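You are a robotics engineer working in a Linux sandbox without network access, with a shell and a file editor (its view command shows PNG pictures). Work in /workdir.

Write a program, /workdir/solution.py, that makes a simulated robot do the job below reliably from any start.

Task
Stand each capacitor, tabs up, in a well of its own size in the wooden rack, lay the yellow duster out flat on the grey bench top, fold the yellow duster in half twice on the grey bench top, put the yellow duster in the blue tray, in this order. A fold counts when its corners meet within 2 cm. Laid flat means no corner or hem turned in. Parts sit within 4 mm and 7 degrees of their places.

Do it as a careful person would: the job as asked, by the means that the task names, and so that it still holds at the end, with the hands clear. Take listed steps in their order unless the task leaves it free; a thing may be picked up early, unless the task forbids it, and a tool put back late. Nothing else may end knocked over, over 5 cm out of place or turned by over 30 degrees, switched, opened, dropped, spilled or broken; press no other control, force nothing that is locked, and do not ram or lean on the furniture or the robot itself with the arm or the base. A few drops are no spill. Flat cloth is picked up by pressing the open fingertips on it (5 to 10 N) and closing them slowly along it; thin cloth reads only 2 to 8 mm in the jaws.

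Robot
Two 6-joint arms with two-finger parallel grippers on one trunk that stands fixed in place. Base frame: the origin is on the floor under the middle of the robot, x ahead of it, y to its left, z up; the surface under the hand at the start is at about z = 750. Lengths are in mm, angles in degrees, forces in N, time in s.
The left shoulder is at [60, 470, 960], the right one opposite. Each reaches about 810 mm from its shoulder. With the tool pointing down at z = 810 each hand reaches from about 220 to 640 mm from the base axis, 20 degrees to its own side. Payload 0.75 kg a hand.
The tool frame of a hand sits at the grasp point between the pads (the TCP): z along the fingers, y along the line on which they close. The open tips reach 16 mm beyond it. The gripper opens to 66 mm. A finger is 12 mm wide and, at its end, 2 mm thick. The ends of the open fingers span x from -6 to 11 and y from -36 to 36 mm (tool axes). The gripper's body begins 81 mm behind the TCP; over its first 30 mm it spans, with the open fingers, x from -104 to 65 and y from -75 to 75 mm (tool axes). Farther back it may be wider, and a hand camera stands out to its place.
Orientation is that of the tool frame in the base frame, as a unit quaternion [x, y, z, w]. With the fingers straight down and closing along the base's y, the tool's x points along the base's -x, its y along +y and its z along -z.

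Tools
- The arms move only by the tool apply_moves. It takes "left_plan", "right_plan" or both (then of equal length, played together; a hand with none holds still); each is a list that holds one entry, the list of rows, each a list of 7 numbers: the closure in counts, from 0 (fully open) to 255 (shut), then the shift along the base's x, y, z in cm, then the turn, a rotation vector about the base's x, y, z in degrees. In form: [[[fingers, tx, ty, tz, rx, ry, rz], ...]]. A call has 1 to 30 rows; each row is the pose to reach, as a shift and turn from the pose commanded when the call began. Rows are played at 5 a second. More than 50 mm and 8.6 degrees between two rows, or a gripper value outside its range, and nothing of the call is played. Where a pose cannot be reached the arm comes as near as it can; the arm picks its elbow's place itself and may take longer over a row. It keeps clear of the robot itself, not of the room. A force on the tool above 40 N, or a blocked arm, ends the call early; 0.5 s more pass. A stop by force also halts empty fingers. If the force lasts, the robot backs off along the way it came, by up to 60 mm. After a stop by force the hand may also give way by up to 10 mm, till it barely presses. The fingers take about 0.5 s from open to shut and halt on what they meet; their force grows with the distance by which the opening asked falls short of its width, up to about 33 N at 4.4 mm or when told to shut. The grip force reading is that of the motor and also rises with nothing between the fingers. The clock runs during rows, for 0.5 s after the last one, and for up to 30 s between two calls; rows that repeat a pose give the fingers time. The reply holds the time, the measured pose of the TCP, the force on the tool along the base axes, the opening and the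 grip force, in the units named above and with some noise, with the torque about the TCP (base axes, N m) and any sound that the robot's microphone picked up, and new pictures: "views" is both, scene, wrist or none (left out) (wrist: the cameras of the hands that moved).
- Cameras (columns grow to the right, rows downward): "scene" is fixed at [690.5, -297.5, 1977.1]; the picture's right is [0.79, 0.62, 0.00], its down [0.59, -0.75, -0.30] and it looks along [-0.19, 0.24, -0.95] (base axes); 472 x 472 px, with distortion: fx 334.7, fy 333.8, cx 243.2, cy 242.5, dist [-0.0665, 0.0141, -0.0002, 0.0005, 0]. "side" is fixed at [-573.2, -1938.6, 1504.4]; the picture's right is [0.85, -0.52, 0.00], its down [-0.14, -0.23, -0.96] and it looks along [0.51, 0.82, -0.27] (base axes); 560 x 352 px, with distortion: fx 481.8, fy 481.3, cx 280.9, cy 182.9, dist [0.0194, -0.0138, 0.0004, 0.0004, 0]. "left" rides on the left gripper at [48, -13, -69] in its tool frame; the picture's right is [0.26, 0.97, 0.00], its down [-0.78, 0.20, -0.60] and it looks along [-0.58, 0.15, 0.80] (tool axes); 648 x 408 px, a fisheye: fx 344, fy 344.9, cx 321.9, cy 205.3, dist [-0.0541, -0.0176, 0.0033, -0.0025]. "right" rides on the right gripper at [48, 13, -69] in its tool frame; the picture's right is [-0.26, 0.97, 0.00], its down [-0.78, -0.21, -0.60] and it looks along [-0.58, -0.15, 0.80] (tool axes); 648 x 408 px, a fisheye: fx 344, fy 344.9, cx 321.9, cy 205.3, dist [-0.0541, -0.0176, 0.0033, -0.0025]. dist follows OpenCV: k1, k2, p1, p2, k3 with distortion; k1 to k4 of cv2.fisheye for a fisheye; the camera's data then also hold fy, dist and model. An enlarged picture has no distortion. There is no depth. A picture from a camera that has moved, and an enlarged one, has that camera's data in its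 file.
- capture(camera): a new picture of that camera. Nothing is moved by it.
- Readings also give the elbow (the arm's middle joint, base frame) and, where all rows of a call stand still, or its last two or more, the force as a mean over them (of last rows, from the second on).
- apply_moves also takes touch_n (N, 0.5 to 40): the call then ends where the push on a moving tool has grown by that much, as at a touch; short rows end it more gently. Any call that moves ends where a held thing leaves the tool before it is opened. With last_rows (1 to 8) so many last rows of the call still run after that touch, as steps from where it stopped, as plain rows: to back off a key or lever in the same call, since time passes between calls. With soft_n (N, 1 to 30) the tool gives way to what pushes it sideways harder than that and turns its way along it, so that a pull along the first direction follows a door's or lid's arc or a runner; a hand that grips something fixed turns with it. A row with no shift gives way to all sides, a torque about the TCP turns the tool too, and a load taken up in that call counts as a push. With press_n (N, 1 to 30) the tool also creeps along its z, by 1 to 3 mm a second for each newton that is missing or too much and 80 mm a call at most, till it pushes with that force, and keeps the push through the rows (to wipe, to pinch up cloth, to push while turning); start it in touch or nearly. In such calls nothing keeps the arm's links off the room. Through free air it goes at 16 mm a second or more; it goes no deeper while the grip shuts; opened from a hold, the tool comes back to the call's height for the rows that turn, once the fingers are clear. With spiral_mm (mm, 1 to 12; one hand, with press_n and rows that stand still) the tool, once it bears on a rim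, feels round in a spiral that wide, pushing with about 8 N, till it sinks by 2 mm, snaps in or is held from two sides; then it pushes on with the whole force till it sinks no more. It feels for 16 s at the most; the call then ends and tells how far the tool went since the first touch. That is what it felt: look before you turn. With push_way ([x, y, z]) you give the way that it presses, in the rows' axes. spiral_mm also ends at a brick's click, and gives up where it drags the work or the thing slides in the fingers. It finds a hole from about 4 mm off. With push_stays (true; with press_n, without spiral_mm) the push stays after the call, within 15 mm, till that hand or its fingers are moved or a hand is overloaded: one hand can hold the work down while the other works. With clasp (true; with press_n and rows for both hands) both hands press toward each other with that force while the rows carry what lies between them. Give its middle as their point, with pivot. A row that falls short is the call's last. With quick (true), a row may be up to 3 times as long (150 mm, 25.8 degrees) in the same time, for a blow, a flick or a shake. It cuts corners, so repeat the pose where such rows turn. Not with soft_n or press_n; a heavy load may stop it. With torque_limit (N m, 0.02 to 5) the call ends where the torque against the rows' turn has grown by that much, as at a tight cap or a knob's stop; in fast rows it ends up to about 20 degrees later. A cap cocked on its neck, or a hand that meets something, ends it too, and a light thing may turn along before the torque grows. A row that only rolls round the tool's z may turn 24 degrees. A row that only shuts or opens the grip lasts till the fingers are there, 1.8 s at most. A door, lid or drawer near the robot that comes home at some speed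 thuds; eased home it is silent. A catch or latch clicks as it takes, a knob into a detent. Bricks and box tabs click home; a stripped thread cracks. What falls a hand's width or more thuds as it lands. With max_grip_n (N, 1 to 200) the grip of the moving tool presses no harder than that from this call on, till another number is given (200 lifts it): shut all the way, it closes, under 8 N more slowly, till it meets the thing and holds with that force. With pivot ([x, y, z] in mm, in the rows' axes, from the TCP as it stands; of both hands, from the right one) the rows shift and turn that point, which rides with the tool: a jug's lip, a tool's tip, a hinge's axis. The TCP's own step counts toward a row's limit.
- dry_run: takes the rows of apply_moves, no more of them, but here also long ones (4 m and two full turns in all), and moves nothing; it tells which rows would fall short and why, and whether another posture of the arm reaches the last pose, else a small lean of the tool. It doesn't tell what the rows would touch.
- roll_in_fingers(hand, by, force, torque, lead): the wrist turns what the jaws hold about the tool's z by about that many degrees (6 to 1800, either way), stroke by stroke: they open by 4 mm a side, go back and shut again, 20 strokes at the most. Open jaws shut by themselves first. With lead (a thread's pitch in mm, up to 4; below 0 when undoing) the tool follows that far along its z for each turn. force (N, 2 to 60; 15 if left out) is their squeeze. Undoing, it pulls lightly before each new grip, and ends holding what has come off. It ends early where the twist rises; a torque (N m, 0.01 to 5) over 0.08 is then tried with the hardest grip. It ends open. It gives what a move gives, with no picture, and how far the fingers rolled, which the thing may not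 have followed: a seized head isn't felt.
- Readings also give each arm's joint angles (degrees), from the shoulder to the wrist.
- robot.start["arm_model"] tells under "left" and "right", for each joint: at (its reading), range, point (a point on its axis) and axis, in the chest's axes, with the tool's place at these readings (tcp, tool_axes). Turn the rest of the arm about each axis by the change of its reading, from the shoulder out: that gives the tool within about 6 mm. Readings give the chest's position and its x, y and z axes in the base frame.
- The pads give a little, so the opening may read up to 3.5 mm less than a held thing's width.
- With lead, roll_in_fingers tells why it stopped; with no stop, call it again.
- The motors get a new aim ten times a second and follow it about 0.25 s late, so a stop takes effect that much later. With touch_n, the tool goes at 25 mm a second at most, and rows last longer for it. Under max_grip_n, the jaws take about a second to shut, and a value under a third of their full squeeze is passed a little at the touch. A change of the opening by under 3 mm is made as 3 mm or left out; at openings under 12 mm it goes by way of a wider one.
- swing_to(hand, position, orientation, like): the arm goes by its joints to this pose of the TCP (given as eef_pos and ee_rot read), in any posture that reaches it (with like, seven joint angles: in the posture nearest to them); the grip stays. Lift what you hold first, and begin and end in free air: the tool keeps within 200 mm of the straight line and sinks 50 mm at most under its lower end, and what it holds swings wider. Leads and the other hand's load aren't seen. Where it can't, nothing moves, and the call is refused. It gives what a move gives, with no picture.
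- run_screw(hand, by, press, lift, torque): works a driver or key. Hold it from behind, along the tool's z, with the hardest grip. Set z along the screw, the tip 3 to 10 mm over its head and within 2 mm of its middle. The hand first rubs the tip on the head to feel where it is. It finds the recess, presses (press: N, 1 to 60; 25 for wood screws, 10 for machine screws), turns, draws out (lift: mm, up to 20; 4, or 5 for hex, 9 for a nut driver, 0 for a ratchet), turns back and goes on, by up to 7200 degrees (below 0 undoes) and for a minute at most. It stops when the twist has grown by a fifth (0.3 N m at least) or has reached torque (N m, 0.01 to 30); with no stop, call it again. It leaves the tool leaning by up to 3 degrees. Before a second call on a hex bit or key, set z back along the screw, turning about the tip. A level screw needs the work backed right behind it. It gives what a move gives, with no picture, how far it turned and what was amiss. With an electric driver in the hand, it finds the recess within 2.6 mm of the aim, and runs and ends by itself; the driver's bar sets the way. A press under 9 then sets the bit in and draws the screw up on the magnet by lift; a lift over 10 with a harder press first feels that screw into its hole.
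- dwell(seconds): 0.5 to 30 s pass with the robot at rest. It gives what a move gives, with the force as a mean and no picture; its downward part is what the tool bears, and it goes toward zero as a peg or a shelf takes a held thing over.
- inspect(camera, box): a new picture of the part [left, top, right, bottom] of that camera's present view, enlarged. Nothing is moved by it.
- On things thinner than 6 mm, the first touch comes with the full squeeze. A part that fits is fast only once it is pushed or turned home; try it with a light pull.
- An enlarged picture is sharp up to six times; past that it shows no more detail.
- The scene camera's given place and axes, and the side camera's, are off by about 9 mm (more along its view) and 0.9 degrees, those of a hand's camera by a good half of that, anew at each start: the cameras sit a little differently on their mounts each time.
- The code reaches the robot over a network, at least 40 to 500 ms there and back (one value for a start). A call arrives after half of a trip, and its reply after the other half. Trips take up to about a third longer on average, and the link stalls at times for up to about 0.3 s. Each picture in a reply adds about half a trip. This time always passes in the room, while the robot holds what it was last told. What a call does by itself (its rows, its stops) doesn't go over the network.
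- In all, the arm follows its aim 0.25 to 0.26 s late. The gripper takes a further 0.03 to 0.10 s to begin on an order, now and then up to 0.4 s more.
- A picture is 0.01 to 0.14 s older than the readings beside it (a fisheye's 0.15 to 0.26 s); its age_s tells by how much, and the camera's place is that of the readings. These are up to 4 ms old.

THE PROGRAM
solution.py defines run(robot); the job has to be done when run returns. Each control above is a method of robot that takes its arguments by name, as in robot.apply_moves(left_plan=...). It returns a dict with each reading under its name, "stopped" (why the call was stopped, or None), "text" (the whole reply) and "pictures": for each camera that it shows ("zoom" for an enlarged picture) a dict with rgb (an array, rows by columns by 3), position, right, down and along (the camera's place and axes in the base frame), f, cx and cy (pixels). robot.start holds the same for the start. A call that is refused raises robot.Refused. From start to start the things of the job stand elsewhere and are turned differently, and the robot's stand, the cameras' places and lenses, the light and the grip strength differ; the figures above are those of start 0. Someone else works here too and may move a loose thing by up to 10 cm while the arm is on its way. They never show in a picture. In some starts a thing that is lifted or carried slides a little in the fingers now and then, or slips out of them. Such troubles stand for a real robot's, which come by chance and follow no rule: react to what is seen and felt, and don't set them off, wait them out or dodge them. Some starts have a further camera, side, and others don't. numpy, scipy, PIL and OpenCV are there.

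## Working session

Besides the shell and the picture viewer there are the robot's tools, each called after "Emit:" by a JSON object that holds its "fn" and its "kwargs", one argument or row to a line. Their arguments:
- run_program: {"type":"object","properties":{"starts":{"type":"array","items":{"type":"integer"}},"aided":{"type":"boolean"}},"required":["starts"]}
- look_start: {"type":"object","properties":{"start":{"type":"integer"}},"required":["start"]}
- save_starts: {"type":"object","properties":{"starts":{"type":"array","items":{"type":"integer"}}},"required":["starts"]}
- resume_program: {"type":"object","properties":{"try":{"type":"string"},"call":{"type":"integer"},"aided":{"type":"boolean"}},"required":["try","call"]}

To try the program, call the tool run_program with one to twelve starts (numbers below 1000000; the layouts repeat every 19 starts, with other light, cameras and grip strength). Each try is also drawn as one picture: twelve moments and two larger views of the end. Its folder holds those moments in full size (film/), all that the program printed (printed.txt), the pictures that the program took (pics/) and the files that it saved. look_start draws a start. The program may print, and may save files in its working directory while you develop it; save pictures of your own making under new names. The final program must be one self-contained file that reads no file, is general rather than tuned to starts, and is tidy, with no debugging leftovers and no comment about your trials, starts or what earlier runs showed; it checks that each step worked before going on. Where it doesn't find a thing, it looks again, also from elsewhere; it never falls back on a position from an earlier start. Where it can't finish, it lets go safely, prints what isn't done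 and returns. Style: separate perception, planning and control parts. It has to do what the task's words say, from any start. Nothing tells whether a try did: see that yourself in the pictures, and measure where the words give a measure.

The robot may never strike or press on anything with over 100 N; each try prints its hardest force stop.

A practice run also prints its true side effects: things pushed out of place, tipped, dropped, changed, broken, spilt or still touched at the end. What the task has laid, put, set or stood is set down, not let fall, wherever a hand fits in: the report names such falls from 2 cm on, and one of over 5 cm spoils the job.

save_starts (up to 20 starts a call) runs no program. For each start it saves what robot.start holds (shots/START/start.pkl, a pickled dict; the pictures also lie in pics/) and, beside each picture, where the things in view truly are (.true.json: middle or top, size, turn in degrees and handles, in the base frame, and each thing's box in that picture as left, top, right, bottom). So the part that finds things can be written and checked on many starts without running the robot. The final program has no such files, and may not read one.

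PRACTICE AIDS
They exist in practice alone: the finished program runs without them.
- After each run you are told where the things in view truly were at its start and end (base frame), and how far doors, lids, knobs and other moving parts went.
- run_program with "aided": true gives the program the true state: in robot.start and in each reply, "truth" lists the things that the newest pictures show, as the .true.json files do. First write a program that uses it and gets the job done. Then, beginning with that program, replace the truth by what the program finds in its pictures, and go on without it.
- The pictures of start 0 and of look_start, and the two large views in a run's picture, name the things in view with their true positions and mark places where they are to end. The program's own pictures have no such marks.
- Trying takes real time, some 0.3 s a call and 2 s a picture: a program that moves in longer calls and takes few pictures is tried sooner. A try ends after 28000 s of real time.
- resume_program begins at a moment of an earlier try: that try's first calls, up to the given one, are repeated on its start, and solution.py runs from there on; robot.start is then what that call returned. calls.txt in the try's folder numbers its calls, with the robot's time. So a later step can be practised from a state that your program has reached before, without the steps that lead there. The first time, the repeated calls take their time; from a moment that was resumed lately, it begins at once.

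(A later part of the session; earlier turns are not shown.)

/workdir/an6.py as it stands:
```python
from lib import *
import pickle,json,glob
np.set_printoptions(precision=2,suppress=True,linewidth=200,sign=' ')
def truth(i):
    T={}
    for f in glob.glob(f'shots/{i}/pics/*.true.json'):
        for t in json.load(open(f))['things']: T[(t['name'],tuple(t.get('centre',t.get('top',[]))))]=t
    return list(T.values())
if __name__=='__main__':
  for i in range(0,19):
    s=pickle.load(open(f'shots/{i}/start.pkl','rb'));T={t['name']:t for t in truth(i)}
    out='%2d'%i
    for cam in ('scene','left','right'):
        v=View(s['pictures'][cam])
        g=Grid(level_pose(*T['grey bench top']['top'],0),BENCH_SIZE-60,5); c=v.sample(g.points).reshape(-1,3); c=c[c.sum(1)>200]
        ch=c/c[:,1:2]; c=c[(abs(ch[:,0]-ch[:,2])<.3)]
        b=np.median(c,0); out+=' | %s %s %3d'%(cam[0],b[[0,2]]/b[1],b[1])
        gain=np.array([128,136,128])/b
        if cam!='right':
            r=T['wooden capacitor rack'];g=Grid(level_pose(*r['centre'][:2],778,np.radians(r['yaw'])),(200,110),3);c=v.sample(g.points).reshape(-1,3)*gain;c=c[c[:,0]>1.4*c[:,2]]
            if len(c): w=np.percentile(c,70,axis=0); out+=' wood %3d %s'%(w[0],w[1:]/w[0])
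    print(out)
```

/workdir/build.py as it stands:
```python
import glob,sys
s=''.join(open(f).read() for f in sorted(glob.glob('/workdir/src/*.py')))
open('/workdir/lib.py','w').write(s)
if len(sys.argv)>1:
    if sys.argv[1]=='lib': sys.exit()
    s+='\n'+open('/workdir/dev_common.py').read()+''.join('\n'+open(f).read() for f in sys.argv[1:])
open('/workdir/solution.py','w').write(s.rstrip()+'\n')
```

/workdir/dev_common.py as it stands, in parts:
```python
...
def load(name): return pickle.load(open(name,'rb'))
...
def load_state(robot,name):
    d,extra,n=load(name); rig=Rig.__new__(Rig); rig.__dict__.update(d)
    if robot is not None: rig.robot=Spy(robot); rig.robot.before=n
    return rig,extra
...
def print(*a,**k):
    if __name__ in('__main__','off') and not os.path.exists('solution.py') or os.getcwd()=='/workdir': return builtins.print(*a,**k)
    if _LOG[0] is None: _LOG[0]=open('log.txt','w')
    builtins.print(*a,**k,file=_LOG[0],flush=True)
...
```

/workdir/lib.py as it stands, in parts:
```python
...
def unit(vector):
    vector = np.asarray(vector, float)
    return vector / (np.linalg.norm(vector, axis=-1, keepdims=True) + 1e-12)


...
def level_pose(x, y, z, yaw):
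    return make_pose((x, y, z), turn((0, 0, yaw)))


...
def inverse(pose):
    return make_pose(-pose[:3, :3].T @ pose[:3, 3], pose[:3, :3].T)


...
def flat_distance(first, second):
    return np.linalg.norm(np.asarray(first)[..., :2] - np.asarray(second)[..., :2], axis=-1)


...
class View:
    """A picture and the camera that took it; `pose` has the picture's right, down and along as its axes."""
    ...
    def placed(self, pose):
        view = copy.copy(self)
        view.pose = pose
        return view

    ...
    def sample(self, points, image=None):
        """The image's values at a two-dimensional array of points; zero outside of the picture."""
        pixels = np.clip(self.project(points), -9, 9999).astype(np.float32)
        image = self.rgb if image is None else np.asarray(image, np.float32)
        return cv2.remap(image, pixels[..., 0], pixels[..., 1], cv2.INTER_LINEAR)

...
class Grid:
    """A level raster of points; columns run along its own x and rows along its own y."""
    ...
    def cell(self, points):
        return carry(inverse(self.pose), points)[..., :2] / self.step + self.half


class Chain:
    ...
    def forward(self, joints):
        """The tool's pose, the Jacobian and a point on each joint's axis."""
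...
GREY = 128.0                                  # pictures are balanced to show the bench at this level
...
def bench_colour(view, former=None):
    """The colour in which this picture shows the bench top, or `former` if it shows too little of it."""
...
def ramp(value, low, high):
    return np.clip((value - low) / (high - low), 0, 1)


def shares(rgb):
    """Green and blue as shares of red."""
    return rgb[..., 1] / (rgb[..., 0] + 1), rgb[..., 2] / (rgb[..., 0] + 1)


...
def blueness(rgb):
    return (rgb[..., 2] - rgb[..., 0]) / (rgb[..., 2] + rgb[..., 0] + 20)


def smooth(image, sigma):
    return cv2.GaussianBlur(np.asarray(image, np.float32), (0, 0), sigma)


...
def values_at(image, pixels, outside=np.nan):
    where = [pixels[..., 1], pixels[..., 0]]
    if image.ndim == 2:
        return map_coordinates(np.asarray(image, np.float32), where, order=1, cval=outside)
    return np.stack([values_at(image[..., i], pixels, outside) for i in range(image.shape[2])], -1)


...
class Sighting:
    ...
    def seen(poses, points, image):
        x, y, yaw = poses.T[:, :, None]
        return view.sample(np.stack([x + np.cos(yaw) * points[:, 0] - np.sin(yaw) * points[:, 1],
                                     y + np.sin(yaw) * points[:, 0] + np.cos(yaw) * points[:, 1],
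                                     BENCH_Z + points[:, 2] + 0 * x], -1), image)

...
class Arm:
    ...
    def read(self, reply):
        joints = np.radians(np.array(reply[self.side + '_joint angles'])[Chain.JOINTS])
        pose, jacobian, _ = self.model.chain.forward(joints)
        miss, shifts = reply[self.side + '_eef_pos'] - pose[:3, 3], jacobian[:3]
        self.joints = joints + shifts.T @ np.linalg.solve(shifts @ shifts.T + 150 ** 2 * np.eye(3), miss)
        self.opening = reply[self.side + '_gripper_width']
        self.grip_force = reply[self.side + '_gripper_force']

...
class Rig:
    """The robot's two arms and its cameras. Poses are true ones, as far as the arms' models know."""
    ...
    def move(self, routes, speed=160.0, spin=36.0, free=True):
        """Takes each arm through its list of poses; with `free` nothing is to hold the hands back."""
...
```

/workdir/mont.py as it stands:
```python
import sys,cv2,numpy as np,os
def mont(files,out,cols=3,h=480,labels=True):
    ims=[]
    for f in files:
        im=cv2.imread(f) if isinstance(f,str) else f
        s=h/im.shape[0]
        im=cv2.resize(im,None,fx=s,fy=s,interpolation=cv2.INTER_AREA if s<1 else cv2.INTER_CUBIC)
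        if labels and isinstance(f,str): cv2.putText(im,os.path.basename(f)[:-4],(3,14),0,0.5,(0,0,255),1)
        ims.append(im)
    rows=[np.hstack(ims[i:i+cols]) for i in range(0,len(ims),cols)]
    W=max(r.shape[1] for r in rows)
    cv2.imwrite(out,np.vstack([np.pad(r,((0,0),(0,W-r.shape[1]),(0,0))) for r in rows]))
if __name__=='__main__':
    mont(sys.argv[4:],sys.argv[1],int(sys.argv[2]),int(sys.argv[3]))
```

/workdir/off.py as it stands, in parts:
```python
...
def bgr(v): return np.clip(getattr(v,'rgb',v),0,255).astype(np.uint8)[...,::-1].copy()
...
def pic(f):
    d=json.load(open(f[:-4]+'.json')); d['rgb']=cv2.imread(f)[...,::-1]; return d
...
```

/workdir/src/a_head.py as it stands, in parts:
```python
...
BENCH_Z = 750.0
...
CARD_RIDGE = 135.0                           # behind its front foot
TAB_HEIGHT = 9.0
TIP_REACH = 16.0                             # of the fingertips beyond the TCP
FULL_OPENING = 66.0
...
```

View /workdir/v/a.png

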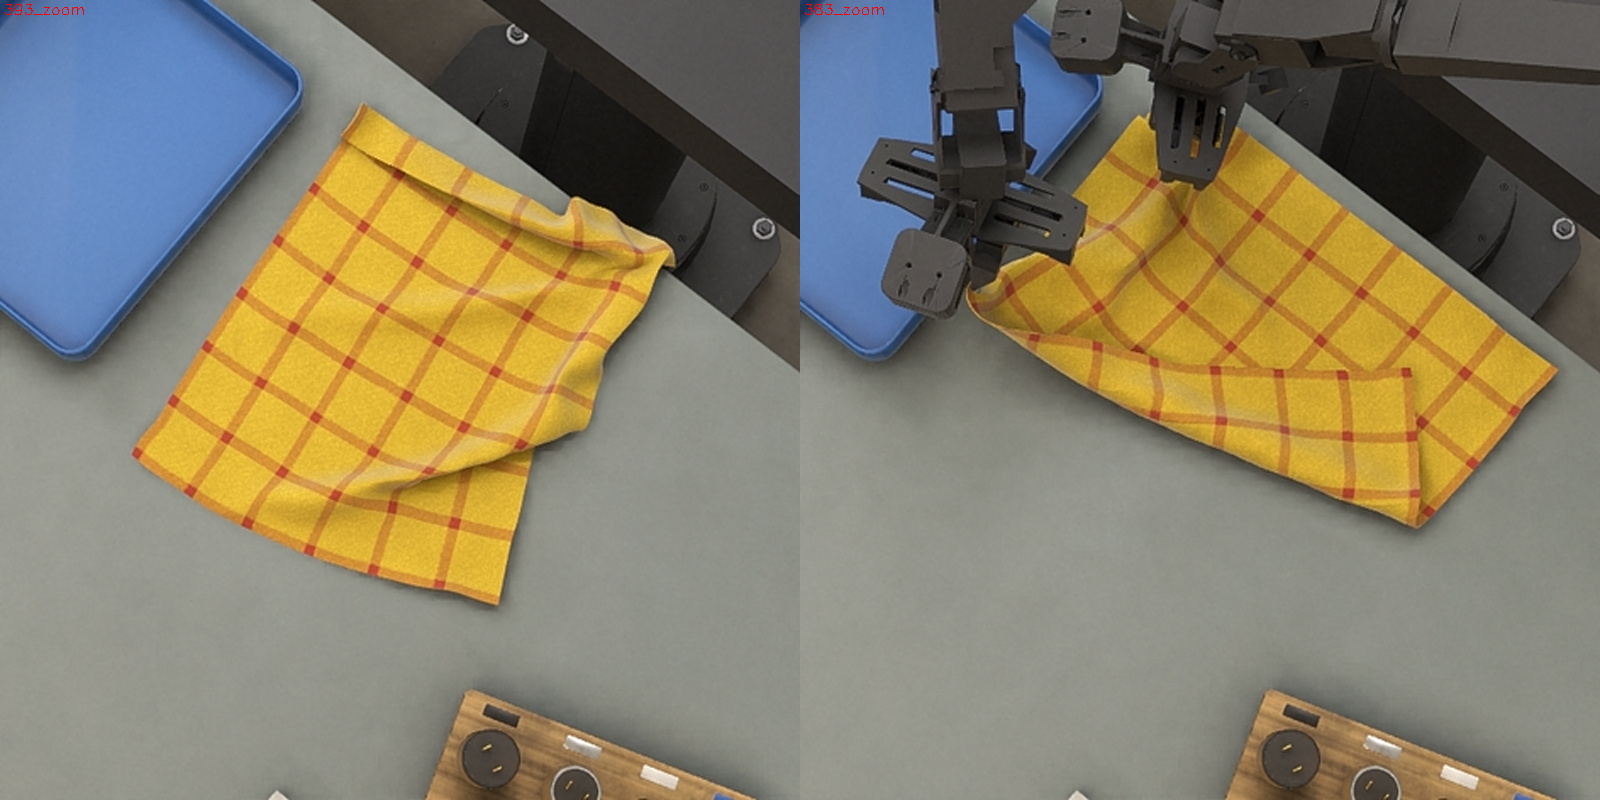

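```bash
cd /workdir && python3 - <<'E'
from off import *
for st in ('012_start13/surveyed','012_start13/racked','014_start13/trail','016_start13/released','012_start4/racked','012_start0/racked'):
    rig,E=load_state(None,f'runs/{st}.pkl'); print(st,rig.left.friction.terms[:,0],rig.left.friction.terms[:,2],rig.right.friction.terms[:,0])
rig,E=load_state(None,'runs/018_start13/flat.pkl')
for side,aim,q,F,T in load('runs/018_start13/plays.pkl'):
    arm=getattr(rig,side); J=arm.model.chain.forward(q)[1].copy(); J[:3]/=1000
    print(side[0],np.degrees(q).round(),'d',np.degrees(q-aim),'tau',J.T@np.r_[F,T],F)
E
```

```text
012_start13/surveyed [-0.03  0.2   0.04 -0.1  -0.   -0.1 ] [ 0.09  0.06  0.2   0.42 -0.18  0.13] [ 0.02 -0.   -0.02  0.04 -0.06  0.1 ]
012_start13/racked [ 0.12  0.42 -0.75 -0.06 -0.04  0.09] [ 0.23  0.1  -0.39  0.05  0.06  0.28] [ 0.02 -0.   -0.02  0.04 -0.06  0.1 ]
014_start13/trail [-0.06  0.35 -0.65  0.35  0.42 -0.37] [ 0.07  0.28 -0.1  -0.14  0.5  -0.06] [ 0.02 -0.   -0.02  0.04 -0.06  0.1 ]
016_start13/released [ 0.04  0.09 -0.15 -0.06 -0.01  0.11] [ 0.25  0.41  0.11 -0.18  0.   -0.11] [ 0.11  0.04  0.28 -0.    0.03  0.  ]
012_start4/racked [-0.15  0.09 -0.19 -0.1  -0.26 -0.15] [ 0.1   0.66  0.16  0.04  0.07  0.21] [-0.05  0.27  0.25  0.09 -0.02 -0.03]
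012_start0/racked [ 0.08  0.22  0.22  0.01 -0.17  0.01] [ 0.4   0.51  0.2   0.09  0.21  0.33] [ 0.12  0.22  0.17  0.02 -0.03  0.12]
l [41. 34. 89. -8. 49. 21.] d [-0.1   1.31  0.46 -0.07 -0.01  0.14] tau [ 0.31  0.92  0.97  0.19  0.46  0.02] [-1.5, 0.3, -1.1]
l [41. 39. 90. -9. 43. 21.] d [ 0.07  1.47  0.33 -0.09  0.24 -0.03] tau [-0.5   0.85  0.46 -0.09  0.12  0.01] [0.7, 0.7, -1.6]
l [41. 39. 90. -9. 41. 22.] d [-0.1  -0.02  0.22 -0.11  0.43 -0.08] tau [-0.88 -1.26  3.72 -0.03  2.71  0.06] [-11.2, 11.0, 8.2]
l [41. 39. 90. -9. 41. 21.] d [-0.12  0.06  0.09 -0.1   0.41 -0.28] tau [-0.07 -2.1   1.76  0.01  1.85 -0.03] [-7.6, 6.2, 8.3]
l [41. 37. 90. -8. 44. 21.] d [-0.14  1.23  0.43  0.07 -0.19 -0.24] tau [ 0.63  1.    0.88  0.17  0.21 -0.03] [-1.8, -0.1, -1.7]
l [ 48. -23. 119.  -8.  55.   7.] d [-0.    0.58  0.67  0.07 -0.38  0.18] tau [ 0.42  0.15 -1.35  0.13 -1.03  0.05] [2.4, -4.4, 0.6]
r [ 61.  -5. 101. -10.  55.  24.] d [ 0.25  1.3   0.29  0.13 -0.09 -0.08] tau [ 0.45  0.67 -0.88  0.05 -0.91 -0.05] [1.9, 4.7, -0.6]
l [ 34.   8. 114.   0.  40. -11.] d [ 0.24  1.    0.53  0.01 -0.1   0.49] tau [ 1.13  0.61  0.43  0.34  0.16  0.02] [-1.4, -2.4, -1.2]
r [46. 19. 96. -1. 45.  7.] d [ 0.48  1.24  0.59  0.02  0.08  0.12] tau [ 0.58  0.79  0.74  0.18  0.38 -0.03] [-1.1, 0.4, -1.1]
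l [ 37.  28. 107.  -2.  31.  -8.] d [ 0.16  1.26  0.41 -0.19 -0.13  0.53] tau [-0.33  0.64  0.1   0.05  0.09  0.1 ] [1.3, -0.3, -1.3]
r [41. 40. 80. -8. 42. 26.] d [-0.02  1.33  0.62  0.2   0.15 -0.23] tau [-0.86  2.28  3.93 -0.05  1.87 -0.03] [-7.4, -8.1, -1.9]
l [ 37.  28. 107.  -2.  31.  -8.] d [ 0.17  1.26  0.41 -0.39 -0.13  0.53] tau [-0.21  0.33  0.18 -0.    0.05  0.03] [0.3, 0.3, -0.7]
l [ 37.  16. 100.  -2.  50.  -8.] d [-0.02  1.36  0.19 -0.02  0.01 -0.12] tau [-0.21  0.45 -0.1  -0.04 -0.34  0.02] [1.3, -0.4, -1.5]
l [67. 47. 49. -5. 70.  6.] d [-0.55  0.5   2.98  0.03 -1.27  0.88] tau [-1.02  2.96  7.06  0.14  5.14  0.23] [-11.3, 28.4, -3.1]
l [68. 54. 54. -5. 60.  5.] d [-0.17  2.99  1.1   0.24 -0.71 -0.01] tau [ 0.81 -1.57 -5.18  0.07 -3.92  0.  ] [7.5, -20.7, -3.0]
l [68. 57. 55. -5. 55.  6.] d [-0.47  1.37  1.12  0.25 -0.59  0.  ] tau [-0.73 -1.82  0.05 -0.05  0.73  0.05] [-1.0, 5.2, 4.5]
l [68. 57. 54. -5. 53.  6.] d [-0.41  0.22  0.4   0.19 -0.29 -0.18] tau [-0.72 -7.27 -2.87 -0.31  0.3  -0.01] [-1.0, 5.3, 13.4]
l [68. 57. 55. -5. 53.  6.] d [-0.24  0.13  0.65  0.11 -0.84  0.02] tau [ 0.11 -6.7  -3.12  0.03 -0.22  0.08] [-1.3, 2.4, 11.5]
l [68. 56. 55. -5. 55.  6.] d [-0.47  1.55  1.47  0.13 -0.72 -0.16] tau [-0.44 -1.55 -1.5  -0.21 -0.56 -0.01] [2.2, -3.3, 1.8]
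l [ 32.  27.  56. -12.  40.   8.] d [-0.64  1.26  3.29  0.79 -1.11 -0.45] tau [ 0.2   0.63 -1.88 -0.12 -1.54 -0.07] [10.7, -6.6, 2.7]
r [ 35.  33.  43. -10.  45.  13.] d [ 0.16  1.74  0.66 -0.11  0.38  0.14] tau [-0.92  3.16  3.72  0.04  2.15  0.02] [-7.9, -6.8, -8.0]
l [ 60.  27. 115. -15.  32.  46.] d [-1.19  1.91  0.11  0.76 -1.71 -1.45] tau [-0.53 -4.47 -6.37 -0.47 -2.35  0.06] [7.8, -9.5, 5.5]
r [ 62.  29. 107.  -9.  36.  49.] d [-0.11  1.26  0.07 -0.1   0.23 -0.16] tau [-0.58  0.59  2.15 -0.18  0.89 -0.06] [-1.9, -6.2, 0.4]
l [ 60.  27. 115. -15.  32.  47.] d [-1.12  1.82  0.46  0.44 -1.73 -0.65] tau [-1.52 -3.77 -4.11 -0.49 -1.45  0.08] [6.6, -3.0, 5.8]
r [ 62.  29. 107.  -9.  36.  49.] d [-0.15  1.22  0.04  0.09  0.23 -0.26] tau [-0.06  0.57  1.61 -0.02  0.65 -0.06] [-2.0, -4.0, 0.0]
l [ -8. -29. 123.  -5.  89. -10.] d [-1.48  1.23  2.27  0.01 -1.35 -1.  ] tau [-0.23  0.74  2.7  -0.04  0.93 -0.02] [-5.0, 0.2, -5.6]
r [  6. -25. 122.   2.  82.   5.] d [-0.34  0.35  0.26  0.05 -0.19 -0.37] tau [-0.25 -0.52 -1.1  -0.28 -0.28 -0.02] [1.4, -1.0, 2.6]
```

```bash
cd /workdir
python3 - <<'E'
from off import *
import pickle
ims=[]
for s in range(19):
    st=pickle.load(open(f'shots/{s}/start.pkl','rb')); out=[]
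    for cam in ('scene','left','right'):
        v=View(st['pictures'][cam]); v.rgb*=GREY/bench_colour(v)
        t=json.load(open(f'shots/{s}/pics/000_{cam}.true.json')); t=t if isinstance(t,list) else t['things']; t={x['name']:x for x in t}
        def st_(name):
            if name not in t: return '   -   '
            l,tp,r,b=np.clip(t[name]['box'],0,9999); p=v.rgb[tp:b,l:r].reshape(-1,3); y=-blueness(p); m=y>0.18
            if m.sum()<50: return '   -   '
            g=p[m,1]/p[m,0]
            return '%.2f %.2f %.2f g %.2f %.2f'%(*np.percentile(y[m],(10,50,90)),*np.percentile(g,(10,90)))
        out.append(st_('yellow duster')+(' | '+st_('wooden capacitor rack') if cam=='left' else ''))
        if cam=='scene' and 'yellow duster' in t:
            l,tp,r,b=t['yellow duster']['box']; ims.append(cv2.resize(bgr(v)[tp-5:b+5,l-5:r+5],(200,200),interpolation=cv2.INTER_CUBIC))
    print(s,' || '.join(out))
while len(ims)%10: ims.append(ims[0]*0)
cv2.imwrite('v/a.png',np.vstack([np.hstack(ims[i:i+10]) for i in range(0,len(ims),10)]))
E
```

```text
0 0.26 0.43 0.53 g 0.70 0.82 || 0.34 0.52 0.60 g 0.65 0.81 | 0.27 0.31 0.34 g 0.71 0.78 || 0.31 0.48 0.55 g 0.67 0.81
1 0.30 0.48 0.57 g 0.67 0.82 || 0.27 0.48 0.59 g 0.65 0.81 | 0.25 0.29 0.32 g 0.73 0.79 || 0.31 0.46 0.53 g 0.68 0.87
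2 0.29 0.46 0.56 g 0.69 0.82 || 0.30 0.48 0.57 g 0.65 0.81 | 0.26 0.29 0.32 g 0.73 0.78 || 0.29 0.45 0.53 g 0.67 0.82
3 0.31 0.49 0.58 g 0.67 0.81 || 0.32 0.52 0.61 g 0.64 0.81 | 0.26 0.30 0.35 g 0.71 0.79 || 0.31 0.47 0.54 g 0.67 0.82
4 0.31 0.48 0.56 g 0.68 0.82 || 0.32 0.49 0.59 g 0.65 0.81 | 0.27 0.30 0.33 g 0.72 0.78 || 0.31 0.49 0.54 g 0.68 0.83
5 0.29 0.48 0.57 g 0.67 0.81 || 0.26 0.44 0.58 g 0.64 0.80 | 0.24 0.30 0.32 g 0.73 0.79 || 0.29 0.45 0.54 g 0.67 0.82
6 0.30 0.49 0.59 g 0.66 0.81 || 0.33 0.51 0.59 g 0.65 0.81 | 0.26 0.30 0.33 g 0.72 0.78 || 0.31 0.48 0.55 g 0.68 0.81
7 0.28 0.46 0.55 g 0.68 0.81 || 0.32 0.51 0.59 g 0.66 0.81 | 0.26 0.30 0.33 g 0.72 0.78 || 0.31 0.47 0.54 g 0.67 0.81
8 0.28 0.46 0.55 g 0.69 0.82 || 0.28 0.48 0.59 g 0.63 0.81 | 0.24 0.29 0.32 g 0.73 0.79 || 0.31 0.48 0.54 g 0.67 0.82
9 0.29 0.47 0.58 g 0.67 0.82 || 0.32 0.49 0.61 g 0.64 0.82 | 0.25 0.29 0.35 g 0.71 0.79 || 0.31 0.49 0.55 g 0.67 0.82
10 0.27 0.44 0.53 g 0.70 0.83 || 0.29 0.49 0.60 g 0.63 0.81 | 0.25 0.29 0.32 g 0.72 0.79 || 0.31 0.47 0.53 g 0.68 0.82
11 0.27 0.45 0.54 g 0.70 0.83 || 0.32 0.50 0.58 g 0.65 0.82 | 0.26 0.30 0.32 g 0.73 0.78 || 0.32 0.48 0.55 g 0.67 0.82
12 0.29 0.47 0.56 g 0.68 0.82 || 0.33 0.50 0.59 g 0.66 0.81 | 0.26 0.29 0.34 g 0.71 0.78 || 0.30 0.46 0.53 g 0.68 0.82
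13 0.29 0.48 0.58 g 0.67 0.82 || 0.30 0.50 0.60 g 0.63 0.81 | 0.27 0.30 0.34 g 0.72 0.78 || 0.29 0.45 0.53 g 0.68 0.85
14 0.30 0.49 0.57 g 0.67 0.81 || 0.32 0.50 0.60 g 0.64 0.80 | 0.27 0.30 0.34 g 0.71 0.78 || 0.31 0.48 0.55 g 0.67 0.81
15 0.31 0.49 0.58 g 0.67 0.82 || 0.31 0.50 0.63 g 0.63 0.81 | 0.26 0.30 0.34 g 0.72 0.78 || 0.31 0.48 0.55 g 0.68 0.83
16 0.30 0.48 0.57 g 0.67 0.82 || 0.32 0.51 0.60 g 0.64 0.81 | 0.27 0.30 0.33 g 0.72 0.78 || 0.32 0.49 0.56 g 0.67 0.82
17 0.29 0.47 0.57 g 0.67 0.82 || 0.29 0.51 0.61 g 0.62 0.80 | 0.27 0.30 0.33 g 0.72 0.78 || 0.32 0.48 0.54 g 0.68 0.83
18 0.29 0.46 0.56 g 0.68 0.82 || 0.32 0.52 0.61 g 0.63 0.81 | 0.27 0.30 0.34 g 0.72 0.78 || 0.28 0.44 0.54 g 0.68 0.83
```

View /workdir/v/a.png

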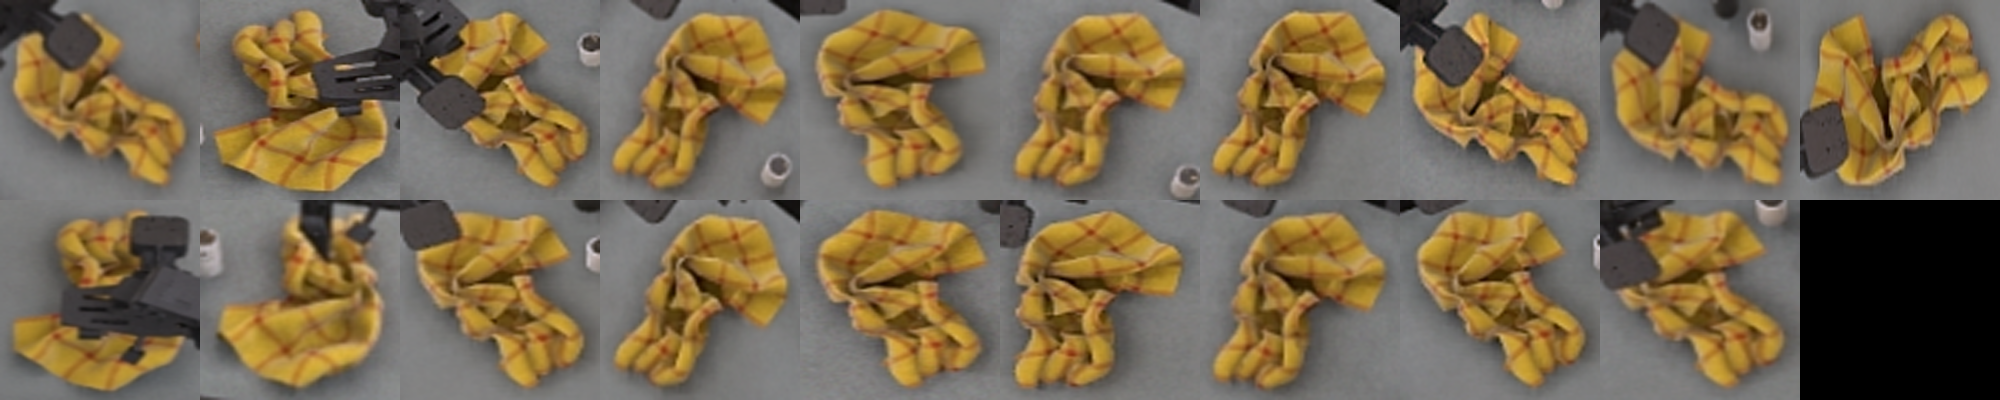

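```bash
cd /workdir && python3 - <<'E'
import re
s=open('src/a_head.py').read()
s=s.replace("TAB_HEIGHT = 9.0\n","DUSTER_SIZE = np.array([380.0, 280.0])\nCHECK, STRIPE = 47.0, 8.0                    # the duster's pattern: each check has a stripe along two of its sides\nCLOTH_Z = BENCH_Z + 1.5\nTAB_HEIGHT = 9.0\n")
open('src/a_head.py','w').write(s)
E
cat > src/e_duster.py <<'E'


# ======================================================================================================
# Perception: the duster
# ======================================================================================================

def cloth_colour(rgb):
    return ramp(-blueness(rgb), 0.12, 0.4)


def stripe_colour(rgb):
    return ramp(-shares(rgb)[0], -0.8, -0.6)


@dataclass(eq=False)
class Corner:
    """A corner of the duster's outline; `sides` lead away from it, and `likeness` tells if the pattern suits a true one."""
    point: np.ndarray
    sides: np.ndarray
    likeness: float

    @property
    def inward(self):
        return unit(self.sides.sum(0))

    @property
    def true(self):
        return self.likeness > 0.6


class Footprint:
    """The duster as it lies on a level, from pictures and their masks; each picture fills in what those before it hide."""

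    def __init__(self, pictures, grid):
        self.grid, self.seen = grid, np.zeros(grid.points.shape[:2], bool)
        self.rgb = np.full(grid.points.shape, GREY, np.float32)
        for view, hidden in pictures:
            new = (view.sample(grid.points, ~hidden) > 0.99) & ~self.seen
            self.rgb[new] = view.sample(grid.points, smooth(view.rgb, 0.5))[new]
            self.seen |= new
        cloth = cv2.morphologyEx((cloth_colour(self.rgb) > 0.5).astype(np.uint8), cv2.MORPH_OPEN, np.ones((3, 3)))
        contours = [each for each in cv2.findContours(cloth, cv2.RETR_EXTERNAL, cv2.CHAIN_APPROX_NONE)[0]
                    if cv2.contourArea(each) * grid.step ** 2 > 600 and self._yellow_within(each)]
        self.cloth = cv2.drawContours(np.zeros_like(cloth), contours, -1, 1, cv2.FILLED) > 0
        self.outlines = [grid.point(each[:, 0]) for each in contours]

    def _yellow_within(self, contour):
        inside = cv2.drawContours(np.zeros(self.seen.shape, np.uint8), [contour], -1, 1, cv2.FILLED) > 0
        return np.mean(blueness(self.rgb[inside]) < -0.42) > 0.2

    @property
    def points(self):
        return self.grid.points[self.cloth]

    @property
    def area(self):
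        return self.cloth.sum() * self.grid.step ** 2

    def value(self, image, points):
        return values_at(image, self.grid.cell(points), 0.0)

    def unseen_border(self):
        """Points of the outline at which the duster may go on out of sight."""
        points = np.vstack(self.outlines + [np.zeros((0, 3))])
        return points[self.value(cv2.erode(self.seen.astype(np.uint8), np.ones((5, 5)), borderValue=0), points) < 0.5]

    def _likeness(self, point, sides):
        u, v = np.meshgrid(np.arange(2.0, 64.0), np.arange(2.0, 64.0))
        points = point + u[..., None] * sides[0] + v[..., None] * sides[1]
        shown = self.value(self.cloth, points) > 0.99
        if shown.mean() < 0.6:
            return 0.0
        stripes = self.value(stripe_colour(self.rgb), points)[shown]
        patterns = [smooth(((u + a) % CHECK < STRIPE) | ((v + b) % CHECK < STRIPE), 2.0)[shown]
                    for a, b in itertools.product((0, STRIPE), repeat=2)]
        return max(unit(stripes - stripes.mean()) @ unit(pattern - pattern.mean()) for pattern in patterns)

    def _corner_at(self, line, index):
        reach = np.linalg.norm(line - line[index], axis=1)
        arms = []
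        for way in (-1, 1):
            run = (index + way * np.arange(min(len(line), int(60 / self.grid.step)))) % len(line)
            run = run[:np.argmax(np.r_[reach[run], np.inf] > 32)]
            points = line[run[reach[run] > 6]]
            if len(points) < 8:
                return None
            _, spread, axes = np.linalg.svd(points - points.mean(0), full_matrices=False)
            if spread[1] > 1.3 * np.sqrt(len(points)) or self.value(self.seen, points + 3 * unit(line[index] - line.mean(0))).mean() < 0.6:
                return None
            arms.append((points.mean(0), axes[0] * np.sign(axes[0] @ (points.mean(0) - line[index]))))
        (first, first_way), (second, second_way) = arms
        if abs(first_way @ second_way) > 0.45:
            return None
        sides = np.array([first_way, second_way])
        point = first + first_way * np.linalg.solve((sides * [[1], [-1]]).T[:2], (second - first)[:2])[0]
        if np.linalg.norm(point - line[index]) > 9 or self.value(self.cloth, (point + 15 * sides.sum(0))[None])[0] < 0.5:
            return None
        return Corner(point, sides, self._likeness(point, sides))

    def corners(self):
        """The outline's square corners, the truest first."""
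        found, span = [], int(20 / self.grid.step)
        for line in self.outlines:
            sharpness = np.sum(unit(np.roll(line, span, 0) - line) * unit(np.roll(line, -span, 0) - line), 1)
            for index in np.argsort(-sharpness):
                if sharpness[index] < -0.6:
                    break
                if sharpness[index] >= sharpness.take(np.arange(index - span // 2, index + span // 2), mode='wrap').max():
                    corner = self._corner_at(line, index)
                    if corner is not None and all(flat_distance(corner.point, other.point) > 10 for other in found):
                        found.append(corner)
        return sorted(found, key=lambda corner: -corner.likeness)
E
python3 build.py lib; cat >> off.py <<'E'

def draw_fp(fp,cs=None,h=420):
    im=bgr(fp.rgb); im[~fp.seen]=(90,0,90)
    for o in fp.outlines: cv2.polylines(im,[fp.grid.cell(o).round().astype(np.int32)],True,(255,0,0),1)
    for c in (fp.corners() if cs is None else cs):
        p=tuple(fp.grid.cell(c.point).round().astype(int).tolist())
        for s in c.sides: cv2.line(im,p,tuple(fp.grid.cell(c.point+30*s).round().astype(int).tolist()),(0,255,0) if c.true else (0,0,255),2)
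    im=np.ascontiguousarray(im.transpose(1,0,2)[::-1,::-1]); k=h/im.shape[0]; H,W=im.shape[:2]; im=cv2.resize(im,None,fx=k,fy=k,interpolation=cv2.INTER_AREA)
    for c in (fp.corners() if cs is None else cs):
        x,y=fp.grid.cell(c.point); cv2.putText(im,'%.2f'%c.likeness,(int((W-y)*k)-15,int((H-x)*k)-5),0,.45,(255,255,255),1,cv2.LINE_AA)
    return im
def tile(ims,cols,out='v/a.png'):
    h=max(i.shape[0] for i in ims); w=max(i.shape[1] for i in ims); ims=[cv2.copyMakeBorder(i,0,h-i.shape[0]+2,0,w-i.shape[1]+2,0) for i in ims]
    while len(ims)%cols: ims.append(ims[0]*0)
    cv2.imwrite(out,np.vstack([np.hstack(ims[i:i+cols]) for i in range(0,len(ims),cols)]))
def scene_view(f,rig):
    v=View(pic(f)); v.rgb*=GREY/bench_colour(v,rig.scene_colour); return v.placed(rig.scene_pose@inverse(rig.scene_given)@v.pose)
E
cat > an29.py <<'E'
from off import *
rig,E=load_state(None,'runs/018_start13/flat.pkl'); ims=[]
for f in '014:310 014:324 014:346 016:352 017:344 018:367 018:383 018:393'.split():
    v=scene_view('runs/%s_start13/pics/%s_zoom.png'%tuple(f.split(':')),rig)
    t=time.time(); fp=Footprint([(v,np.zeros(v.rgb.shape[:2],bool))],Grid(level_pose(450,90,CLOTH_Z,0),(460,520),1.0)); cs=fp.corners()
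    print(f,round(time.time()-t,2),fp.area,[(c.point[:2].round(1).tolist(),round(float(c.likeness),2)) for c in cs]); ims.append(draw_fp(fp))
tile(ims,4)
E
python3 an29.py
```

```text
014:310 0.07 29879.0 [([400.3, 160.0], 0.49)]
014:324 0.06 35186.0 [([397.9, 147.5], 0.47), ([308.3, -27.0], 0.17), ([258.5, -29.4], -0.04)]
014:346 0.04 33127.0 [([273.5, 72.6], 0.24), ([227.8, 92.5], -0.02)]
016:352 0.04 50565.0 [([479.6, 164.1], 0.85), ([323.0, -87.4], 0.18)]
017:344 0.06 39092.0 [([494.9, -93.5], 0.91), ([357.0, 136.7], 0.3), ([388.5, -42.0], -0.04)]
018:367 0.04 35808.0 [([283.6, -102.7], 0.79), ([367.2, -138.8], -0.12)]
018:383 0.04 72169.0 [([271.0, 258.6], 0.77), ([271.9, -51.5], 0.49), ([432.6, 247.7], 0.16)]
018:393 0.04 86251.0 [([614.5, -70.8], 0.88), ([533.3, 214.3], 0.84), ([291.7, -104.0], 0.46)]
```

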